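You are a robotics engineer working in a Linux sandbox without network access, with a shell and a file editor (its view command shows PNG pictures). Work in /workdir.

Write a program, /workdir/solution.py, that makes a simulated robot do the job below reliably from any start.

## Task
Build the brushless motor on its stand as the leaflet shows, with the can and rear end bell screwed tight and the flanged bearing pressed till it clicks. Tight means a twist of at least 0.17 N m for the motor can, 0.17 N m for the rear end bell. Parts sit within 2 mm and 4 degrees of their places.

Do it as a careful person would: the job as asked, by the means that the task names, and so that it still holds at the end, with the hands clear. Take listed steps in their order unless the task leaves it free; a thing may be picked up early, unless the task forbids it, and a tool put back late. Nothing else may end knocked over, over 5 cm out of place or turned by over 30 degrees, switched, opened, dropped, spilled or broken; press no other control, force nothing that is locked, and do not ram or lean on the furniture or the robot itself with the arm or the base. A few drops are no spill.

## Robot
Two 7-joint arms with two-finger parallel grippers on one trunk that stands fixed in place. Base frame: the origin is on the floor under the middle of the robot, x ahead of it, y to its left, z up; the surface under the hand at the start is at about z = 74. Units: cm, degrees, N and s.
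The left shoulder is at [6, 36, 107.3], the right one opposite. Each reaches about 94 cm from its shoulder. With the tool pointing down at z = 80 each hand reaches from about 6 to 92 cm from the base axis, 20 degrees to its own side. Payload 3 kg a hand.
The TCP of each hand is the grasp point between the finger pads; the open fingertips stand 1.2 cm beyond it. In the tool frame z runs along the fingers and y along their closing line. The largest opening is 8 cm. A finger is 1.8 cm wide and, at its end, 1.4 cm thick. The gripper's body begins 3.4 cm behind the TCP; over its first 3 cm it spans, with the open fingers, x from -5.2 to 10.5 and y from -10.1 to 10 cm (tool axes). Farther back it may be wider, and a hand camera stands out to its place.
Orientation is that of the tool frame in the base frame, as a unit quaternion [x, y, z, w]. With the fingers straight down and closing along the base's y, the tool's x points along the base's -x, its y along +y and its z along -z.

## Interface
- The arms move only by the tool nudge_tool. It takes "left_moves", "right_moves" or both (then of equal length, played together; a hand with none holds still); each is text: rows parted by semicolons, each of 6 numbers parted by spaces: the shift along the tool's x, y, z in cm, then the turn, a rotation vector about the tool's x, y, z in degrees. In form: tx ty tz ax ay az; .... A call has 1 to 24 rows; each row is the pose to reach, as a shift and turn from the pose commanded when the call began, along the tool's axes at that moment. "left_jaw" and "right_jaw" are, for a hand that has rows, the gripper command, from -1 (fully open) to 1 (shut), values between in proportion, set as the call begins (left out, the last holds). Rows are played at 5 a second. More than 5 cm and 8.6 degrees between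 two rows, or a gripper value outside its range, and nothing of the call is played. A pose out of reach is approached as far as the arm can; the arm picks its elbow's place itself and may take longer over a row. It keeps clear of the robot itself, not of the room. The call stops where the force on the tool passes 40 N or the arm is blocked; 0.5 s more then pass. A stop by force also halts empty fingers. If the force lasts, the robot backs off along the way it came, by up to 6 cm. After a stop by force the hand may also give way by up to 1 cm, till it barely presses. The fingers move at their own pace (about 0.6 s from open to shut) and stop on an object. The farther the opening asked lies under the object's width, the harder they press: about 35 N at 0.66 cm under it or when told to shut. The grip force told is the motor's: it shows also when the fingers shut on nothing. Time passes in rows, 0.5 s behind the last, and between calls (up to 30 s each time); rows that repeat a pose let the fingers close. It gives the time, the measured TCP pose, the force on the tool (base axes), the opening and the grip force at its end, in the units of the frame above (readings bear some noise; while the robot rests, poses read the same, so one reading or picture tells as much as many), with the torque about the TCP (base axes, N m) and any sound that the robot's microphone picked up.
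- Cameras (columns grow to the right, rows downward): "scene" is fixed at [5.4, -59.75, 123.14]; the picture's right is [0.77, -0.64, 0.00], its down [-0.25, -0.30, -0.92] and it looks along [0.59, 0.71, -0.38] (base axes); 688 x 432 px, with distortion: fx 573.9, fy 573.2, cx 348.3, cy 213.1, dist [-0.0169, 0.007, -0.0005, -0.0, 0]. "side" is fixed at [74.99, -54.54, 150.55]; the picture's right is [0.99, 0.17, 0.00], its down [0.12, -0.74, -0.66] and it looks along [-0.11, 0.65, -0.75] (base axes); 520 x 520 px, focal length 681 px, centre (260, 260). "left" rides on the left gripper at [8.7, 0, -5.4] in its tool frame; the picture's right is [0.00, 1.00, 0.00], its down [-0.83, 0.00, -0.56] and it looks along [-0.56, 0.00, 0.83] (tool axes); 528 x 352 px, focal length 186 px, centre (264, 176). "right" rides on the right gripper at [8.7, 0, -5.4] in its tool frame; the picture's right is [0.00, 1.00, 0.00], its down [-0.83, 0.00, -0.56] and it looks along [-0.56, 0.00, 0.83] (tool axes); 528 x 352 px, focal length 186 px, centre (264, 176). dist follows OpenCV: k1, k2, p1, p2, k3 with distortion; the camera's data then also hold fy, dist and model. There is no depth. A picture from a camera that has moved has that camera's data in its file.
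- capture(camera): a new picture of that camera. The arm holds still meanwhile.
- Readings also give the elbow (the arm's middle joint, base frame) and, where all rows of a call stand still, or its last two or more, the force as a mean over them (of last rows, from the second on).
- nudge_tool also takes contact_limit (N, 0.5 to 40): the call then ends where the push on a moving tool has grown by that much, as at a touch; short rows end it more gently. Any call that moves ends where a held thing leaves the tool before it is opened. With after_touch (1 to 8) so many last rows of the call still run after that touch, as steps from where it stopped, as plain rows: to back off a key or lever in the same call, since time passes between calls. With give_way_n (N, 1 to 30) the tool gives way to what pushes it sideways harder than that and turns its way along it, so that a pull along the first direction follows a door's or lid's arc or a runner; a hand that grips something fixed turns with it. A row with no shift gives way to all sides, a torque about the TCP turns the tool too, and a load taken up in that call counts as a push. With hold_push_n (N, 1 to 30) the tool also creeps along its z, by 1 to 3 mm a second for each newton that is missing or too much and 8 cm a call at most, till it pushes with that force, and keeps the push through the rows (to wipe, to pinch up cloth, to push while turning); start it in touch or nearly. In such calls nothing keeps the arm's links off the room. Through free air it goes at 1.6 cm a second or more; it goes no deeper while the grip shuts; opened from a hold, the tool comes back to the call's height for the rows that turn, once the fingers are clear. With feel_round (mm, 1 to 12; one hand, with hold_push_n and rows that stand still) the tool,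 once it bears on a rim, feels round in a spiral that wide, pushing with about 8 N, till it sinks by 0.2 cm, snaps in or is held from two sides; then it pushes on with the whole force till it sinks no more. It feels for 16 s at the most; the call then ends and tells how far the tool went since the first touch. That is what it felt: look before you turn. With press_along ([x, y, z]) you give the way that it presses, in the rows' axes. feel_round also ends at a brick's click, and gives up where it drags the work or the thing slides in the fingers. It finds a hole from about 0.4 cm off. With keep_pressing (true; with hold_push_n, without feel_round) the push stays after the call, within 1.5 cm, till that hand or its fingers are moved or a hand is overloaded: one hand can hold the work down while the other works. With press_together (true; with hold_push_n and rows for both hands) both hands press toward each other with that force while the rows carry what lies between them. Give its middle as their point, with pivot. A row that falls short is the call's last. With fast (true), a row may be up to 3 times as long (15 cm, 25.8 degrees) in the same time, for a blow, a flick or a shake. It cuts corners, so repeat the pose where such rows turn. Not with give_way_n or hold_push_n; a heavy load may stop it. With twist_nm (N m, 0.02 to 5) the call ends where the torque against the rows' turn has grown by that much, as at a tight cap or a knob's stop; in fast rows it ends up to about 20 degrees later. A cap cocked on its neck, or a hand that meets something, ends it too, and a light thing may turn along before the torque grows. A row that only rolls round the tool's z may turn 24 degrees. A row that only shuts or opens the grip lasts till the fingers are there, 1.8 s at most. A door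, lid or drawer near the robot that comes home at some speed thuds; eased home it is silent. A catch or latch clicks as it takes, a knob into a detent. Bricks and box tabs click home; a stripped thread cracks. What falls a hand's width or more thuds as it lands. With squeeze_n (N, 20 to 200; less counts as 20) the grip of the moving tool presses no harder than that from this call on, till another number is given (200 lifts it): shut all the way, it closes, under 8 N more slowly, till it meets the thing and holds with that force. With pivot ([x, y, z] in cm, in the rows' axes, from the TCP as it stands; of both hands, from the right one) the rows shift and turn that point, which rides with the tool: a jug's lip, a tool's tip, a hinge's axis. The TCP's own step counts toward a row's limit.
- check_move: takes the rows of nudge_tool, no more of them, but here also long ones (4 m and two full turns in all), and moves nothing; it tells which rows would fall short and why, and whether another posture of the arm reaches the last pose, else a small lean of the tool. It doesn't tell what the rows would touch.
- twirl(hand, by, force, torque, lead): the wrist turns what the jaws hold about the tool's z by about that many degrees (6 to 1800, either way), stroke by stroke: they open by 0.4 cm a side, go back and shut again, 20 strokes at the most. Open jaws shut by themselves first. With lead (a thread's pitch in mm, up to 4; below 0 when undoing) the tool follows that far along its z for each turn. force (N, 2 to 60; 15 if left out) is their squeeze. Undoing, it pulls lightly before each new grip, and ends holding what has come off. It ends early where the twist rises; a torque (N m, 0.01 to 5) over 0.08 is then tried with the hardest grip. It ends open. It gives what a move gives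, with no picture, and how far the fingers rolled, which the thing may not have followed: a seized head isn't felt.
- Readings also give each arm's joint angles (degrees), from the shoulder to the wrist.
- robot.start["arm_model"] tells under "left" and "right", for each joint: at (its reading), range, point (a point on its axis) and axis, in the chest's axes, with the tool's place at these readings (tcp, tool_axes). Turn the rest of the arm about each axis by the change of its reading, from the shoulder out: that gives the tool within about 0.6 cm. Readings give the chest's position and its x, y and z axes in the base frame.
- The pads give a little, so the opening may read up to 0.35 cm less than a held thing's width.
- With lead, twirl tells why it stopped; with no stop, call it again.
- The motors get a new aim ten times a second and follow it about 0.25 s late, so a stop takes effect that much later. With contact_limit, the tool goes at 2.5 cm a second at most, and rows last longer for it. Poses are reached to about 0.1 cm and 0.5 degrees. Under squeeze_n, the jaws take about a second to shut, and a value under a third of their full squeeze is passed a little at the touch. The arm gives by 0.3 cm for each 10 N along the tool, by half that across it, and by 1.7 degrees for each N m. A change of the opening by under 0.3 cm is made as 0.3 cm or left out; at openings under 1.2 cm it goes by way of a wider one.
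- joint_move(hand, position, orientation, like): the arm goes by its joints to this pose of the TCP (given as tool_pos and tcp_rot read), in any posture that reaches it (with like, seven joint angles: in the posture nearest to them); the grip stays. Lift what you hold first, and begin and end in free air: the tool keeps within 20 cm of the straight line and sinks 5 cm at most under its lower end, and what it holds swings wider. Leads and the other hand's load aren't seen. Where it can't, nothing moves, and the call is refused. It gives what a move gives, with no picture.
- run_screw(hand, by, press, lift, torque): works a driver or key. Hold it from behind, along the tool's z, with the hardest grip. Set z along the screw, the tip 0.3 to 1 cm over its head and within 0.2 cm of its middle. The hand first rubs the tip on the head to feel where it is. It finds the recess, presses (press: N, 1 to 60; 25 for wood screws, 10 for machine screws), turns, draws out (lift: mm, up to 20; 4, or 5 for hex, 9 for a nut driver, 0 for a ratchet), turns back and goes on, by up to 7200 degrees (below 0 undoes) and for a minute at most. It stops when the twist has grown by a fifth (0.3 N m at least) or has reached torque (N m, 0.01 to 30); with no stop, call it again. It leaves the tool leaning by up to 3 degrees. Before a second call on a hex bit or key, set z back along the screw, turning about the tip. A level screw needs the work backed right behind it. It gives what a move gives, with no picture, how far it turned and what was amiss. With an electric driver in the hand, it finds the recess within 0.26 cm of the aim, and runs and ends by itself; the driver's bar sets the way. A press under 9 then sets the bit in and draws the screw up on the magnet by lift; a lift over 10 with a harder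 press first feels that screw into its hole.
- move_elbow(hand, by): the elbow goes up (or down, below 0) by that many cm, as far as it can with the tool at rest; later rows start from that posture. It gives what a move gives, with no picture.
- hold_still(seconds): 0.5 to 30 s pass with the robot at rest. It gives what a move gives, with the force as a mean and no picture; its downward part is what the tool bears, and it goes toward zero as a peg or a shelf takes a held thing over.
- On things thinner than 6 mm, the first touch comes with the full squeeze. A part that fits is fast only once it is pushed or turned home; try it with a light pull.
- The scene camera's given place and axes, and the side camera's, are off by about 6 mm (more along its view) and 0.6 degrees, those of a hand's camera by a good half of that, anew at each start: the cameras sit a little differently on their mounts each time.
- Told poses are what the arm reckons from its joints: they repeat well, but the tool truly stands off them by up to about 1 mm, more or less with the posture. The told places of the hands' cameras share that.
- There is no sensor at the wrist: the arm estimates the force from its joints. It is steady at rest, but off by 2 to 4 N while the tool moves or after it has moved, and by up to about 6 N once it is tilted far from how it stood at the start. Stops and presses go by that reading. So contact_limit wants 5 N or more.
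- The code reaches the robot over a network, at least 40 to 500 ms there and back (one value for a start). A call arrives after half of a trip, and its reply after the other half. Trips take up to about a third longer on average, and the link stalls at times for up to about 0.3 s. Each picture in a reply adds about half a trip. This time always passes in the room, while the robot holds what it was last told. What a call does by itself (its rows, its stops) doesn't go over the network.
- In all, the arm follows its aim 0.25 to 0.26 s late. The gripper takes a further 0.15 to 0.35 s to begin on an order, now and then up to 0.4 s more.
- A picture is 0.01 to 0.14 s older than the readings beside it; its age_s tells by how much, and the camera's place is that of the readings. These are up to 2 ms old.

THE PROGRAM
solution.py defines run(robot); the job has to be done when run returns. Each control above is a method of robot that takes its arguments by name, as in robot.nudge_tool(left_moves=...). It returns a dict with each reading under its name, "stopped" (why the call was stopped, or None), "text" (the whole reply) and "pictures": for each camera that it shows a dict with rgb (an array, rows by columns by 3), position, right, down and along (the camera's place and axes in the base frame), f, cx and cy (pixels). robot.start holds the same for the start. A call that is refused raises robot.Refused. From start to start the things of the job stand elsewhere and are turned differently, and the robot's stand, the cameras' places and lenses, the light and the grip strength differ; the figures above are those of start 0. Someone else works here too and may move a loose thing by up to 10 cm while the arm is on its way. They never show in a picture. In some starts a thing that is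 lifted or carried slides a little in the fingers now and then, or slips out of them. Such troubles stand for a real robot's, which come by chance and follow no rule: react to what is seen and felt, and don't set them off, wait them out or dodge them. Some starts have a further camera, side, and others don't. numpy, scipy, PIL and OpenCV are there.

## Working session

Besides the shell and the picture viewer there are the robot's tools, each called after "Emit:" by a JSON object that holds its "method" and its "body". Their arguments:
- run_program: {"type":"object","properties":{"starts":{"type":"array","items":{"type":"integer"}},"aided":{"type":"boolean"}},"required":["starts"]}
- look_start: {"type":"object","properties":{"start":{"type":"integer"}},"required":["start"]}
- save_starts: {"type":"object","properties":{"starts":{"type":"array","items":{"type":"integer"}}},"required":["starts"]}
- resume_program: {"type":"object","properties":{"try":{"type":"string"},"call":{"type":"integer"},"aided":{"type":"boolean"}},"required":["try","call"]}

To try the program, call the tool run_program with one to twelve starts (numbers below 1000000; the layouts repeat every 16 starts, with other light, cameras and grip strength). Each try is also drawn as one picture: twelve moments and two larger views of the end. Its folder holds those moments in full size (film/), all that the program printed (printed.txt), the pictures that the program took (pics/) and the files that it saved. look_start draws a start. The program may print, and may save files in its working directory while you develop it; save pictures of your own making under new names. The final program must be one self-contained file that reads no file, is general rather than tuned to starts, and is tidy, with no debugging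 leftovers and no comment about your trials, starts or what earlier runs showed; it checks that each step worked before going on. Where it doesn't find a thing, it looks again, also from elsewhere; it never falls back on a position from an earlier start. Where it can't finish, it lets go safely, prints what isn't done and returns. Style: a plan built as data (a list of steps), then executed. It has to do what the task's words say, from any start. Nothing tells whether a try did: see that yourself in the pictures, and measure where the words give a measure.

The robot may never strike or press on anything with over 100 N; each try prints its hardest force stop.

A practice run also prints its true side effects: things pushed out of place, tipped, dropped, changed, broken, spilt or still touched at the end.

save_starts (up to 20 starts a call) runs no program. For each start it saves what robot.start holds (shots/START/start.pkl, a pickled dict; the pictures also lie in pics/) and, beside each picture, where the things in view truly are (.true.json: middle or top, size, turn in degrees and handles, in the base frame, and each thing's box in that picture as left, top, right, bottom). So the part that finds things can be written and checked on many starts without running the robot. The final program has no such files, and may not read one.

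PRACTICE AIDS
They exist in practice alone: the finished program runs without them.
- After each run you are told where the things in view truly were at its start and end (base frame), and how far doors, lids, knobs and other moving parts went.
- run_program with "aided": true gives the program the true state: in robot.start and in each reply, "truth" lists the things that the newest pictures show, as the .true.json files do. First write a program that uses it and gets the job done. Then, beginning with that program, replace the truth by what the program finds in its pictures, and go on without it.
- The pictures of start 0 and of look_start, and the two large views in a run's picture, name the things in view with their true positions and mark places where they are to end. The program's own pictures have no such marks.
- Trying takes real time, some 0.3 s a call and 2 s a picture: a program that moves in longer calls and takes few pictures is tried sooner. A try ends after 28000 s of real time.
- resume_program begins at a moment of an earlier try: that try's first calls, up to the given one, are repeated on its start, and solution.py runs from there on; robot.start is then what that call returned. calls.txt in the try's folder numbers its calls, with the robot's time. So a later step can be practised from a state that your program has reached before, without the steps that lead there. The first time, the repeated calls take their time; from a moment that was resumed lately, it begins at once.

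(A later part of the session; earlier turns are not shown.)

Emit:
{"method": "run_program", "body": {"starts": [0,2,5,11,12], "aided": true}}

```text
start 0: the program ran to its end; ended at 276 s after 150 calls; force stops 0; side effects: motor can is still touched; motor rotor is still touched; picture: runs/025_start0/film.png
truly, at the start (base frame, cm): motor stand middle [48.2, -5.6, 76.7], turned 50.0 degrees; front end bell middle [60.2, 5.3, 75.6], turned 7.0 degrees; large bearing middle [66.7, 21.6, 75.7], turned -88.0 degrees; rotor middle [57.5, 13.8, 79.8], turned -88.0 degrees; stator middle [67.4, 3.9, 77.2], turned -51.0 degrees; sensor board middle [67.7, -12.4, 75.9], turned -88.0 degrees; motor can middle [78.6, -16.0, 76.5], turned 14.0 degrees; rear end bell middle [74.8, 16.0, 75.4], turned 122.0 degrees; flanged bearing middle [58.2, -12.6, 75.7], turned -88.0 degrees; blue parts board middle [59.7, 4.4, 75.6], turned -88.0 degrees; motor leaflet middle [91.6, -6.0, 87.3], turned -94.0 degrees
truly, at the end (base frame, cm): motor stand middle [48.2, -5.6, 76.7], turned 50.0 degrees; front end bell middle [48.2, -5.6, 78.8], turned 49.0 degrees; large bearing middle [48.2, -5.6, 79.6], turned -94.0 degrees; rotor middle [47.9, -5.5, 81.6], turned -86.0 degrees; stator middle [47.8, -5.6, 82.1], turned -49.0 degrees; sensor board middle [67.7, -12.4, 75.9], turned -88.0 degrees; motor can middle [70.1, 4.4, 80.7], turned -27.0 degrees; rear end bell middle [74.8, 16.0, 75.4], turned 122.0 degrees; flanged bearing middle [58.2, -12.6, 75.7], turned -88.0 degrees; blue parts board middle [59.7, 4.4, 75.6], turned -88.0 degrees; motor leaflet middle [91.6, -6.0, 87.3], turned -94.0 degrees
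[137] Trouble: the left arm did not get where it was going
[139] Trouble: the left arm did not get where it was going
[141] Trouble: the left arm did not get where it was going
[143] Trouble: the left arm did not get where it was going
[146] Trouble: the left arm did not get where it was going
[150] Trouble: the left arm did not get where it was going
[150] Not done: put on the motor can; screw the motor can tight; lay the sensor board on; put on the rear end bell; screw the rear end bell tight; put in the flanged bearing; press the flanged bearing till it clicks; take the hands away

start 2: the program ran to its end; ended at 398 s after 157 calls; force stops 0; side effects: motor stator is still touched; picture: runs/025_start2/film.png
truly, at the start (base frame, cm): motor stand middle [64.1, 1.4, 76.7], turned 53.0 degrees; front end bell middle [81.5, 17.3, 75.5], turned -19.0 degrees; large bearing middle [74.6, 25.6, 75.7], turned -91.0 degrees; rotor middle [65.0, 18.2, 79.8], turned -91.0 degrees; stator middle [61.9, 28.2, 77.2], turned 15.0 degrees; sensor board middle [74.2, -8.4, 75.9], turned -91.0 degrees; motor can middle [88.0, -3.4, 76.5], turned 132.0 degrees; rear end bell middle [56.7, 13.7, 75.7], turned -177.0 degrees; flanged bearing middle [64.7, -8.3, 75.7], turned -91.0 degrees; blue parts board middle [66.9, 8.7, 75.6], turned -91.0 degrees
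truly, at the end (base frame, cm): motor stand middle [64.1, 1.3, 76.7], turned 53.0 degrees; front end bell middle [64.2, 1.3, 78.8], turned -127.0 degrees; large bearing middle [64.2, 1.3, 79.5], turned -18.0 degrees; rotor middle [64.2, 1.2, 81.6], turned 18.0 degrees; stator middle [64.4, 1.1, 89.4], turned 29.0 degrees; sensor board middle [74.2, -8.4, 75.9], turned -91.0 degrees; motor can middle [88.0, -3.4, 76.5], turned 132.0 degrees; rear end bell middle [56.8, 13.7, 75.7], turned -177.0 degrees; flanged bearing middle [64.7, -8.3, 75.7], turned -91.0 degrees; blue parts board middle [66.9, 8.7, 75.6], turned -91.0 degrees; motor leaflet middle [100.0, 10.5, 87.3], turned -88.0 degrees
[127] Trouble: the stator does not go in
[157] Trouble: the stator does not go in
[157] Trouble: the left arm has no clear way
[157] Trouble: the left arm has no clear way
[157] Trouble: the left arm has no clear way
[157] Trouble: the left arm has no clear way
[157] Not done: lower the stator over it; put on the motor can; screw the motor can tight; lay the sensor board on; put on the rear end bell; screw the rear end bell tight; put in the flanged bearing; press the flanged bearing till it clicks; take the hands away

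start 5: the program ran to its end; ended at 647 s after 292 calls; force stops 0; side effects: none; picture: runs/025_start5/film.png
truly, at the start (base frame, cm): motor stand middle [75.7, 7.5, 76.7], turned -89.0 degrees; front end bell middle [64.7, 9.5, 75.6], turned 168.0 degrees; large bearing middle [77.8, 24.6, 75.7], turned -89.0 degrees; rotor middle [68.5, 16.8, 79.8], turned -89.0 degrees; stator middle [59.9, 24.1, 77.2], turned 82.0 degrees; sensor board middle [78.6, -9.4, 75.9], turned -89.0 degrees; motor can middle [89.3, 24.3, 76.5], turned 24.0 degrees; rear end bell middle [61.4, -4.1, 75.7], turned 18.0 degrees; flanged bearing middle [69.1, -9.7, 75.7], turned -89.0 degrees; blue parts board middle [70.7, 7.4, 75.6], turned -89.0 degrees
truly, at the end (base frame, cm): motor stand middle [75.7, 7.5, 76.7], turned -89.0 degrees; front end bell middle [75.7, 7.4, 78.8], turned 89.0 degrees; large bearing middle [75.7, 7.4, 79.5], turned -100.0 degrees; rotor middle [75.8, 7.4, 81.6], turned -94.0 degrees; stator middle [75.8, 7.5, 82.0], turned 77.0 degrees; sensor board middle [78.6, -9.5, 75.9], turned -85.0 degrees; motor can middle [75.7, 7.4, 82.1], turned -38.0 degrees; rear end bell middle [61.4, -4.1, 75.7], turned 18.0 degrees; flanged bearing middle [69.1, -9.7, 75.7], turned -89.0 degrees
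[238] Trouble: the fingers did not close on the sensor board
[249] Trouble: the sensor board slipped out of the fingers
[276] Trouble: the sensor board slipped out of the fingers
[284] Trouble: row 1 steps farther than a row can; nothing moved
[290] Trouble: row 1 steps farther than a row can; nothing moved
[292] Not done: lay the sensor board on; put on the rear end bell; screw the rear end bell tight; put in the flanged bearing; press the flanged bearing till it clicks; take the hands away

start 11: the program ran to its end; ended at 1092 s after 467 calls; force stops 0; side effects: none; picture: runs/025_start11/film.png
truly, at the start (base frame, cm): motor stand middle [67.2, -3.4, 76.7], turned -2.0 degrees; front end bell middle [57.6, 16.2, 75.5], turned 90.0 degrees; large bearing middle [72.2, 12.2, 75.7], turned -89.0 degrees; rotor middle [62.8, 4.4, 79.8], turned -89.0 degrees; stator middle [54.5, 2.1, 77.2], turned 49.0 degrees; sensor board middle [72.9, -21.8, 75.9], turned -89.0 degrees; motor can middle [68.7, -14.2, 77.3], turned 107.0 degrees; rear end bell middle [57.8, -9.6, 75.7], turned 103.0 degrees; flanged bearing middle [63.4, -22.0, 75.7], turned -89.0 degrees; blue parts board middle [65.0, -5.0, 75.6], turned -89.0 degrees
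truly, at the end (base frame, cm): motor stand middle [67.3, -3.4, 76.7], turned -3.0 degrees; front end bell middle [67.3, -3.4, 78.8], turned 175.0 degrees; large bearing middle [67.3, -3.4, 79.5], turned -90.0 degrees; rotor middle [67.3, -3.4, 81.6], turned -89.0 degrees; stator middle [67.4, -3.4, 82.0], turned 41.0 degrees; sensor board middle [67.3, -3.4, 85.5], turned -92.0 degrees; motor can middle [67.3, -3.4, 82.1], turned 70.0 degrees; rear end bell middle [67.3, -3.4, 85.5], turned 104.0 degrees; flanged bearing middle [67.3, -3.4, 86.5], turned -89.0 degrees
[79] Trouble: the rotor slipped out of the fingers
[106] Trouble: the rotor slipped out of the fingers
[261] Trouble: the sensor board slipped out of the fingers
[312] Trouble: the sensor board is nowhere in sight
[467] The motor is built.

start 12: the program ran to its end; ended at 587 s after 327 calls; force stops 0; side effects: none; picture: runs/025_start12/film.png
truly, at the start (base frame, cm): motor stand middle [78.8, 11.6, 76.7], turned 4.0 degrees; front end bell middle [57.6, 10.4, 75.6], turned -142.0 degrees; large bearing middle [74.9, 21.9, 75.7], turned -95.0 degrees; rotor middle [64.8, 15.2, 79.8], turned -95.0 degrees; stator middle [58.6, 22.1, 77.2], turned -121.0 degrees; sensor board middle [72.1, -11.9, 75.9], turned -95.0 degrees; motor can middle [61.3, 2.6, 77.3], turned 71.0 degrees; rear end bell middle [55.9, -5.4, 75.7], turned -78.0 degrees; flanged bearing middle [62.6, -11.2, 75.7], turned -95.0 degrees; blue parts board middle [66.0, 5.6, 75.6], turned -95.0 degrees; motor leaflet middle [96.3, 3.0, 87.3], turned -87.0 degrees
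truly, at the end (base frame, cm): motor stand middle [78.9, 11.6, 76.7], turned 3.0 degrees; front end bell middle [78.9, 11.6, 78.8], turned -180.0 degrees; large bearing middle [78.9, 11.6, 79.5], turned -98.0 degrees; rotor middle [78.9, 11.6, 81.6], turned -102.0 degrees; stator middle [78.9, 11.6, 82.0], turned -130.0 degrees; sensor board middle [72.1, -12.0, 75.9], turned -90.0 degrees; motor can middle [78.9, 11.6, 82.1], turned -150.0 degrees; rear end bell middle [55.9, -5.4, 75.7], turned -78.0 degrees; flanged bearing middle [62.7, -11.2, 75.7], turned -95.0 degrees
[26] Trouble: the front bell is not where it was
[258] Trouble: the fingers did not close on the sensor board
[269] Trouble: the sensor board slipped out of the fingers
[299] Trouble: the fingers did not close on the sensor board
[311] Trouble: the fingers did not close on the sensor board
[323] Trouble: the fingers did not close on the sensor board
[327] Not done: lay the sensor board on; put on the rear end bell; screw the rear end bell tight; put in the flanged bearing; press the flanged bearing till it clicks; take the hands away
```

```bash
cd /workdir/dev; ls; wc -l src/*.py; ls ../runs | tail -30
```

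```text
all12.sh
all9.sh
crops.py
data.py
debug.py
e1.py
e10.py
e11.py
e12.py
e13.py
e2.py
e3.py
e4.py
e5.py
e6.py
e7.py
e8.py
e9.py
env.py
hand_overlay.py
lg.sh
lib0.py
mk.py
mont.py
pm.py
src
sub.py
sum.py
t1.py
t10.py
t11.py
t12.py
t13.py
t14.py
t2.py
t3.py
t4.py
t5.py
t6.py
t7.py
t8.py
t9.py
vt.py
  231 src/10_geometry.py
  189 src/20_things.py
  222 src/30_vision.py
  190 src/35_search.py
  149 src/38_scene.py
  206 src/40_arm.py
  234 src/50_plan.py
  318 src/60_job.py
 1739 total
015_start6
015_start9
016_start10
016_start11
016_start12
016_start13
016_start14
016_start15
016_start2
016_start3
016_start4
016_start5
016_start7
016_start8
017_start1
018_start1
019_start1
020_start1
021_start1
022_start1
023_start1
024_start3
024_start4
024_start6
024_start7
025_start0
025_start11
025_start12
025_start2
025_start5
```

```bash
cd /workdir/dev; cat src/10_*.py src/20_*.py
```

```text
"""Build the brushless motor on its stand.

The hand cameras find every part by fitting simple solid models to the
pictures.  The job itself is the list of steps in PLAN, which run() works
through, checking each step before it goes on.  Units: cm, degrees, N.
"""
import functools
import itertools
from dataclasses import dataclass, replace

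import cv2
import numpy as np
from scipy.spatial import ConvexHull
from scipy.spatial.transform import Rotation

# ---------------------------------------------------------------- poses

FAR = 1e3
X, Y, UP = np.eye(3)


def unit(vectors):
    return vectors / (np.linalg.norm(vectors, axis=-1, keepdims=True) + 1e-12)


def turn(vector):
    """Rotation matrix of a rotation vector in degrees."""
    return Rotation.from_rotvec(np.array(vector, float), degrees=True).as_matrix()


def turn_of(matrix):
    return Rotation.from_matrix(matrix).as_rotvec(degrees=True)


def swing(start, end):
    """Rotation vector of the shortest turn from one direction to another."""
    return unit(np.cross(start, end)) * angle_between(start, end)[..., None]


def angle_between(first, second):
    return np.degrees(np.arccos(np.clip((unit(first) * unit(second)).sum(-1), -1, 1)))


def heading(vectors):
    return np.degrees(np.arctan2(vectors[..., 1], vectors[..., 0]))


def wrapped(angle, period=360):
    return (angle + period / 2) % period - period / 2


def frame(position=(0, 0, 0), rotation=np.eye(3)):
    """A pose, or a stack of poses."""
    pose = np.tile(np.eye(4), (*np.broadcast_shapes(np.shape(position)[:-1], rotation.shape[:-2]), 1, 1))
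    pose[..., :3, :3], pose[..., :3, 3] = rotation, position
    return pose


def spun(yaws):
    """Rotations about the upright."""
    return turn(np.multiply.outer(yaws, UP))


def inverse(poses):
    return np.linalg.inv(poses)


def shifted(pose, shift):
    return frame(pose[..., :3, 3] + shift, pose[..., :3, :3])


def uprighted(pose):
    """The pose turned about its origin by the least that brings its z straight up."""
    return frame(pose[:3, 3], turn(swing(pose[:3, 2], UP)) @ pose[:3, :3])


def placed(poses, points):
    """Points of a frame (or of each of a stack of frames) in the frame above it."""
    return points @ np.swapaxes(poses[..., :3, :3], -1, -2) + poses[..., None, :3, 3]


def twisted(pose, twist):
    """A pose shifted (cm) and turned (degrees) along its own axes."""
    return pose @ frame(twist[:3], turn(twist[3:]))


def twist_between(start, end):
    step = inverse(start) @ end
    return np.concatenate([step[:3, 3], turn_of(step[:3, :3])])


def grid(*axes):
    return np.array(list(itertools.product(*axes)), float)


# ---------------------------------------------------------------- shapes

@dataclass
class Solid:
    """An upright prism.  A section is (radius, half length, half width):
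    what a circle and a rectangle have in common.  The inner one is hollow."""
    material: str
    low: float
    high: float
    outer: tuple
    inner: tuple = (0, 0, 0)
    middle: tuple = (0, 0)


def disc(radius):
    return (radius, FAR, FAR)


def ring(material, low, high, radius, bore=0):
    return Solid(material, low, high, disc(radius), disc(bore))


def box(material, xs, ys, zs):
    return Solid(material, *zs, (FAR, np.ptp(xs) / 2, np.ptp(ys) / 2), middle=(np.mean(xs), np.mean(ys)))


def outline(section, spacing):
    """Points round a section, its corners among them."""
    radius, length, width = section
    corner = np.arctan2(width, length)
    count = max(24, 4 * int(2 * min(radius, max(length, width)) / spacing))
    angles = np.linspace(0, 2 * np.pi, count, endpoint=False) + 0.01
    angles = np.sort(np.r_[angles, corner, np.pi - corner, np.pi + corner, 2 * np.pi - corner])
    rays = np.c_[np.cos(angles), np.sin(angles)]
    return rays * np.minimum(radius, (np.array([length, width]) / np.abs(rays)).min(1))[:, None]


def section_gap(sections, flat):
    """Signed distance of points [N, S, 2] from S sections."""
    over = np.abs(flat) - sections[:, 1:]
    to_box = np.linalg.norm(np.maximum(over, 0), axis=-1) + np.minimum(over.max(-1), 0)
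    return np.maximum(np.linalg.norm(flat, axis=-1) - sections[:, 0], to_box)


def section_span(sections, origins, rays):
    """Where N rays enter and leave S sections; they miss where they enter last."""
    square = (rays[:, :2] ** 2).sum(1)[:, None]
    along = rays[:, :2] @ origins.T
    root = np.sqrt(np.maximum(along ** 2 - square * ((origins ** 2).sum(1) - sections[:, 0] ** 2), 0))
    enter, leave = (-along - root) / square, (-along + root) / square
    for axis in (0, 1):
        middle = -origins[:, axis] / rays[:, axis, None]
        half = sections[:, 1 + axis] / np.abs(rays[:, axis, None])
        enter, leave = np.maximum(enter, middle - half), np.minimum(leave, middle + half)
    return enter, leave


class Shape:
    """A rigid thing made of solids, sampled for drawing, fitting and clearance."""

    def __init__(self, *solids, spacing=0.3):
        self.solids, self.spacing = solids, spacing
        self.low, self.high, self.outer, self.inner, self.middle = (
            np.array([getattr(solid, key) for solid in solids], float)
            for key in ("low", "high", "outer", "inner", "middle"))
        self.materials = np.array([MATERIALS.index(solid.material) for solid in solids])
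        self.rims = [(outline(section, spacing) + solid.middle, solid)
                     for solid in solids for section in (solid.outer, solid.inner) if min(section) > 0]
        self.skin, self.normals, self.paint = self._sample_skin()
        self.bottom, self.top = self.low.min(), self.high.max()
        self.radius = max(np.linalg.norm(rim, axis=1).max() for rim, _ in self.rims)
        self.extent = np.hypot(self.radius, max(-self.bottom, self.top))
        self.brinks = np.concatenate([np.c_[rim, np.full(len(rim), height)]
                                      for rim, solid in self.rims for height in (solid.low, solid.high)])
        self.hull = np.concatenate([points[np.unique((points / 0.6).round(), axis=0, return_index=True)[1]]
                                    for points in (self.brinks, self.skin)])

    def _sample_skin(self):
        """Evenly spread surface points that face outward, with normals and materials."""
        points, normals, paint = [], [], []
        for solid, material in zip(self.solids, self.materials):
            rim = outline(solid.outer, self.spacing)
            edge = np.roll(rim, -1, 0) - np.roll(rim, 1, 0)
            outward = unit(np.c_[edge[:, 1], -edge[:, 0], np.zeros(len(rim))])
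            layers = max(1, round((solid.high - solid.low) / self.spacing))
            heights = solid.low + (solid.high - solid.low) * (np.arange(layers) + 0.5) / layers
            faces = [(rim, height, outward) for height in heights]
            cap = grid(*(np.linspace(-half, half, 2 + int(2 * half / self.spacing)) for half in 0.97 * rim.max(0)))
            inside = section_gap(np.array([solid.outer, solid.inner]), cap[:, None])
            cap = cap[(inside[:, 0] < 0) & (inside[:, 1] > 0)]
            faces += [(cap, solid.low, -UP), (cap, solid.high, UP)]
            for flat, height, normal in faces:
                points.append(np.c_[flat + solid.middle, np.full(len(flat), height)])
                normals.append(np.broadcast_to(normal, points[-1].shape))
                paint.append(np.full(len(flat), material))
        points, normals, paint = (np.concatenate(rows) for rows in (points, normals, paint))
        bare = self.gap(points + 0.04 * normals, hollow=True) > 0
        return points[bare], normals[bare], paint[bare]

    def gap(self, points, hollow=False):
        """Signed distance of points from the shape."""
        flat = points[:, None, :2] - self.middle
        side = section_gap(self.outer, flat)
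        if hollow:
            side = np.maximum(side, np.where(self.inner[:, 0] > 0, -section_gap(self.inner, flat), -FAR))
        end = np.maximum(self.low - points[:, 2:], points[:, 2:] - self.high)
        return (np.hypot(np.maximum(side, 0), np.maximum(end, 0)) + np.minimum(np.maximum(side, end), 0)).min(1)

    def cast(self, origin, rays):
        """Depth and material of what rays from one point hit first (FAR for a miss)."""
        rays = np.where(np.abs(rays) < 1e-9, 1e-9, rays)
        ends = (np.array([self.low, self.high])[:, None] - origin[2]) / rays[:, 2:]
        enter, leave = section_span(self.outer, origin[:2] - self.middle, rays)
        enter, leave = np.maximum(enter, ends.min(0)), np.minimum(leave, ends.max(0))
        bore_in, bore_out = section_span(self.inner, origin[:2] - self.middle, rays)
        depth = np.where((bore_in < enter) & (enter < bore_out), bore_out, enter)
        depth = np.where((depth < leave) & (depth > 0), depth, FAR)
        return depth.min(1), self.materials[depth.argmin(1)]

    def edges(self, eye):
        """Points and directions of the rims, and of the sides as they stand out from the eye."""
        points, directions = [], []
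        for rim, solid in self.rims:
            before, after = unit(rim - np.roll(rim, 1, 0)), unit(np.roll(rim, -1, 0) - rim)
            smooth = (before * after).sum(1) > 0.9
            for height in (solid.low, solid.high):
                points.append(np.c_[rim, np.full(len(rim), height)][smooth])
                directions.append(np.c_[before + after, np.zeros(len(rim))][smooth])
            sight, ahead = rim - eye[:2], solid.middle - eye[:2]
            bearing = np.arctan2(sight @ (-ahead[1], ahead[0]), sight @ ahead)
            heights = np.arange(solid.low + self.spacing / 2, solid.high - self.spacing / 4, self.spacing)
            for corner in rim[[bearing.argmin(), bearing.argmax()]]:
                points.append(np.c_[np.tile(corner, (len(heights), 1)), heights])
                directions.append(np.tile(UP, (len(heights), 1)))
        return np.concatenate(points), np.concatenate(directions)


# ---------------------------------------------------------------- the things

# Material: hue and its latitude (degrees), range of saturation and range of brightness after
# white balance, and for the plain ones a tone (how light they are beside each other).
COLOURS = {
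    "other": (0, 180, 1, 2, 0, 300, 0.5),
    "table": (120, 22, 0.05, 0.14, 45, 160, 0),
    "board": (180, 20, 0.045, 0.11, 85, 220, 1),
    "paper": (0, 180, -1, 0.04, 100, 300, 1),
    "steel": (0, 180, -1, 0.05, 65, 300, 0.5),
    "dark": (0, 180, -1, 0.16, 0, 90, -1),
    "black": (0, 180, -1, 0.12, 0, 45, -2),
    "red": (-34, 11, 0.25, 1, 15, 220, None),
    "gold": (16, 12, 0.12, 1, 30, 260, None),
    "blue": (187, 14, 0.22, 1, 20, 220, None),
    "copper": (-13, 11, 0.15, 1, 25, 220, None),
    "orange": (-9, 14, 0.06, 1, 45, 220, None),
    "green": (107, 16, 0.16, 1, 15, 130, -0.7),
    "teal": (140, 22, 0.035, 1, 45, 220, None),
}
MATERIALS = list(COLOURS)
PALE = ("green", "teal")

SHAPES = {
    "stand": Shape(
        Solid("dark", -1.9, -0.68, (5.64, 4.52, 3.81)),
        Solid("dark", -0.68, 1.3, (FAR, 2.82, 2.47), disc(0.65)),
        Solid("dark", 1.3, 1.85, (FAR, 2.82, 2.47), (FAR, 2.57, 2.17)),
        ring("black", -0.68, 1.29, 0.65, 0.63)),
    "bore": Shape(ring("dark", 1.2, 1.302, 1.4, 0.65), ring("black", -0.68, 1.3, 0.651, 0.62), spacing=0.1),
    "front bell": Shape(
        Solid("red", -0.8, 0.07, (2.48, FAR, 2.08), disc(0.5)),
        ring("steel", 0.12, 0.72, 2.09, 2.03),
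        ring("red", 0.07, 0.37, 2.03, 0.5),
        ring("red", 0.37, 0.8, 2.03, 1.15), spacing=0.2),
    "large bearing": Shape(
        ring("steel", -0.35, 0.35, 1.1, 0.93),
        ring("orange", -0.35, 0.35, 0.93, 0.56),
        ring("steel", -0.35, 0.35, 0.56, 0.39),
        ring("black", -0.34, 0.34, 0.39, 0.38), spacing=0.12),
    "rotor": Shape(
        ring("steel", -5, 4.97, 0.38),
        ring("dark", -1.25, 2.46, 1.12),
        ring("gold", 2.46, 3.81, 0.78), spacing=0.2),
    "stator": Shape(
        ring("dark", -1.8, 1.8, 1.98, 1.27),
        ring("copper", 1.8, 2.2, 1.93, 1.3), ring("copper", 2.2, 2.33, 1.78, 1.38),
        ring("copper", -2.2, -1.8, 1.93, 1.3), ring("copper", -2.33, -2.2, 1.78, 1.38), spacing=0.25),
    "can": Shape(
        ring("blue", -3.15, 2.55, 2.5, 2.15),
        ring("blue", 2.5, 2.55, 2.2, 2.0),
        ring("steel", 2.6, 3.05, 2.08, 2.03),
        ring("blue", 2.55, 3.15, 2.03, 1.3)),
    "sensor board": Shape(
        ring("green", -0.25, -0.08, 1.99, 0.86),
        ring("black", -0.08, 0.24, 1.13, 0.86),
        ring("dark", 0.24, 0.25, 1.13, 0.86), spacing=0.2),
    "rear bell": Shape(
        ring("gold", -0.87, 0.61, 2.48, 0.45),
        ring("gold", 0.61, 0.87, 2.48, 0.85), spacing=0.25),
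    "flanged bearing": Shape(
        ring("steel", -0.35, 0.35, 0.8, 0.7), ring("steel", 0.2, 0.35, 0.95, 0.8),
        ring("teal", -0.35, 0.35, 0.7, 0.48),
        ring("steel", -0.35, 0.35, 0.48, 0.385),
        ring("black", -0.34, 0.34, 0.385, 0.375), spacing=0.1),
    "board": Shape(Solid("board", -0.02, 0, (24.9, 14, 21)), Solid("dark", -3, -0.02, (24.9, 14, 21)), spacing=1.0),
    "table": Shape(box("table", (-60, 60), (-70, 70), (-3, 0)), spacing=10),
    "leaflet": Shape(box("paper", (-0.1, 20), (-22, 22), (-0.3, 31)), spacing=3),
}

# The materials that give each thing away, in the order in which they are sought.
MARKS = {
    "can": ["blue"], "front bell": ["red"], "rear bell": ["gold"], "stator": ["copper"],
    "stand": ["dark"], "rotor": ["dark"], "sensor board": ["green"],
    "large bearing": ["orange", "steel"], "flanged bearing": ["teal", "steel"],
}
VIVID = ("can", "front bell", "rear bell", "stator")
KEYED = ("stand", "front bell")
LONG = ("can", "stator", "rotor")
REVERSIBLE = ("stator", "large bearing")

# The board's pegs: how high each holds its part, its own height and its radius.
PEGS = {"large bearing": (0.6, 0.6, 0.75), "flanged bearing": (0.6, 0.6, 0.7),
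        "sensor board": (0.9, 0.9, 1.2), "rotor": (0, 2.4, 0.75)}


def opening_for(width):
    return min(width + 1.8, WIDEST)


@dataclass(frozen=True)
class Part:
    """How a part is held and where it goes.  Heights are along its axis, from its middle."""
    width: float        # between the fingers
    squeeze: float
    grip: float         # height of the TCP when it is held end on
    waist: float = 0    # height of the TCP when it is held aslant
    onto: str = ""      # what centres it
    entry: float = 0    # height over its seat at which it first meets something
    seat: float = 0     # height of its middle over the stand's when it has been set on
    run: float = 0      # how much farther it goes when it is screwed or pressed home

    @property
    def opening(self):
        return opening_for(self.width)


PARTS = {
    "stand": Part(4.95, 60, 1.2),
    "front bell": Part(4.18, 25, 1.45, onto="stand", entry=0.6, seat=2.1),
    "large bearing": Part(2.2, 20, 1.2, onto="front bell", entry=0.4, seat=2.85),
    "rotor": Part(2.26, 30, 2.2, 1.2, onto="large bearing", entry=3.3, seat=4.9),
    "stator": Part(4.0, 30, 1.8, 0.5, onto="rotor", entry=4.5, seat=5.3),
    "can": Part(5.0, 35, 2.05, 1.2, onto="stator", entry=5.2, seat=5.65, run=0.3),
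    "sensor board": Part(2.26, 20, 1.25, onto="can", entry=1.4, seat=8.75),
    "rear bell": Part(5.0, 30, 0.7, onto="can", entry=0.8, seat=9.1, run=0.3),
    "flanged bearing": Part(1.9, 20, 1.2, onto="rear bell", entry=0.4, seat=9.85, run=0.1),
}

TABLE_LEVEL, BOARD_LEVEL = 74.0, 74.8
WORK_AREA = ((25, 100), (-45, 55))
LEAFLET_LEAN = 30
FINGERTIP, WIDEST = 1.25, 8.0
BOARD_COLOUR, FINGER_COLOUR = (115, 128, 142), (105, 108, 107)


@functools.cache
def hand_shape(opening):
    """The room that a hand takes up, in its tool frame."""
    fingers = [box("other", (-half, half), (side * opening / 2, side * (opening / 2 + thickness)), zs)
               for side in (-1, 1) for half, thickness, zs in ((0.9, 1.4, (-1, FINGERTIP)), (1.05, 2.7, (-3.4, -1)))]
    return Shape(*fingers,
                 box("other", (-2.4, 2.4), (-10.4, 10.4), (-6, -3.3)), box("other", (-3.4, 3.4), (-10.6, 10.6), (-10, -6)),
                 box("other", (-5.5, -2.4), (-2.5, 2.5), (-9.5, -4.2)), box("other", (7.5, 11.4), (-1.5, 1.5), (-8.4, -4.2)),
                 box("other", (2.4, 8.5), (-1, 1), (-11, -6.2)),
                 ring("other", -15.5, -10, 8.5), ring("other", -30, -15.5, 7), spacing=3)


def finger_shapes(opening):
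    """The pads of a hand, and what else of it stands in its camera's view."""
    pads, rest = [], [box("other", (-2.2, 2.1), (-10.2, 10.2), (-6, -3.5))]
    for side in (-1, 1):
        def across(inner, outer):
            return side * (opening / 2 + inner), side * (opening / 2 + outer)
        pads.append(box("black", (-0.88, 0.88), across(0.25, 0.935), (-0.57, 0.925)))
        rest += [box("black", (-0.89, 0.89), across(-0.05, 0.25), (-0.58, 0.935)),
                 box("steel", (-0.87, 0.87), across(0.935, 1.35), (-0.62, 0.915)),
                 box("steel", (-0.87, 0.87), across(1.0, 2.0), (-1.7, -0.62)),
                 box("other", (-1.05, 1.05), across(1.3, 2.6), (-2.6, -1.4)),
                 box("other", (-1.1, 1.1), across(0.9, 2.9), (-3.5, -2.6))]
    return Shape(*pads, spacing=0.15), Shape(*rest, spacing=3)


@dataclass(eq=False)
class Body:
    """A thing in the room."""
    name: str
    shape: Shape
    pose: np.ndarray

    @property
    def centre(self):
        return self.pose[:3, 3]

    @property
    def axis(self):
        return self.pose[:3, 2]

    def copy(self):
        return replace(self)

    def gap(self, points):
        return self.shape.gap(placed(inverse(self.pose), points))

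    @property
    def foot(self):
        return placed(self.pose, self.shape.brinks)[:, 2].min()

    @property
    def crown(self):
        return placed(self.pose, self.shape.brinks)[:, 2].max()


def carry(group, pose):
    """Bring the first body of a group to a pose, and the others along with it."""
    move = pose @ inverse(group[0].pose)
    for body in group:
        body.pose = move @ body.pose
```

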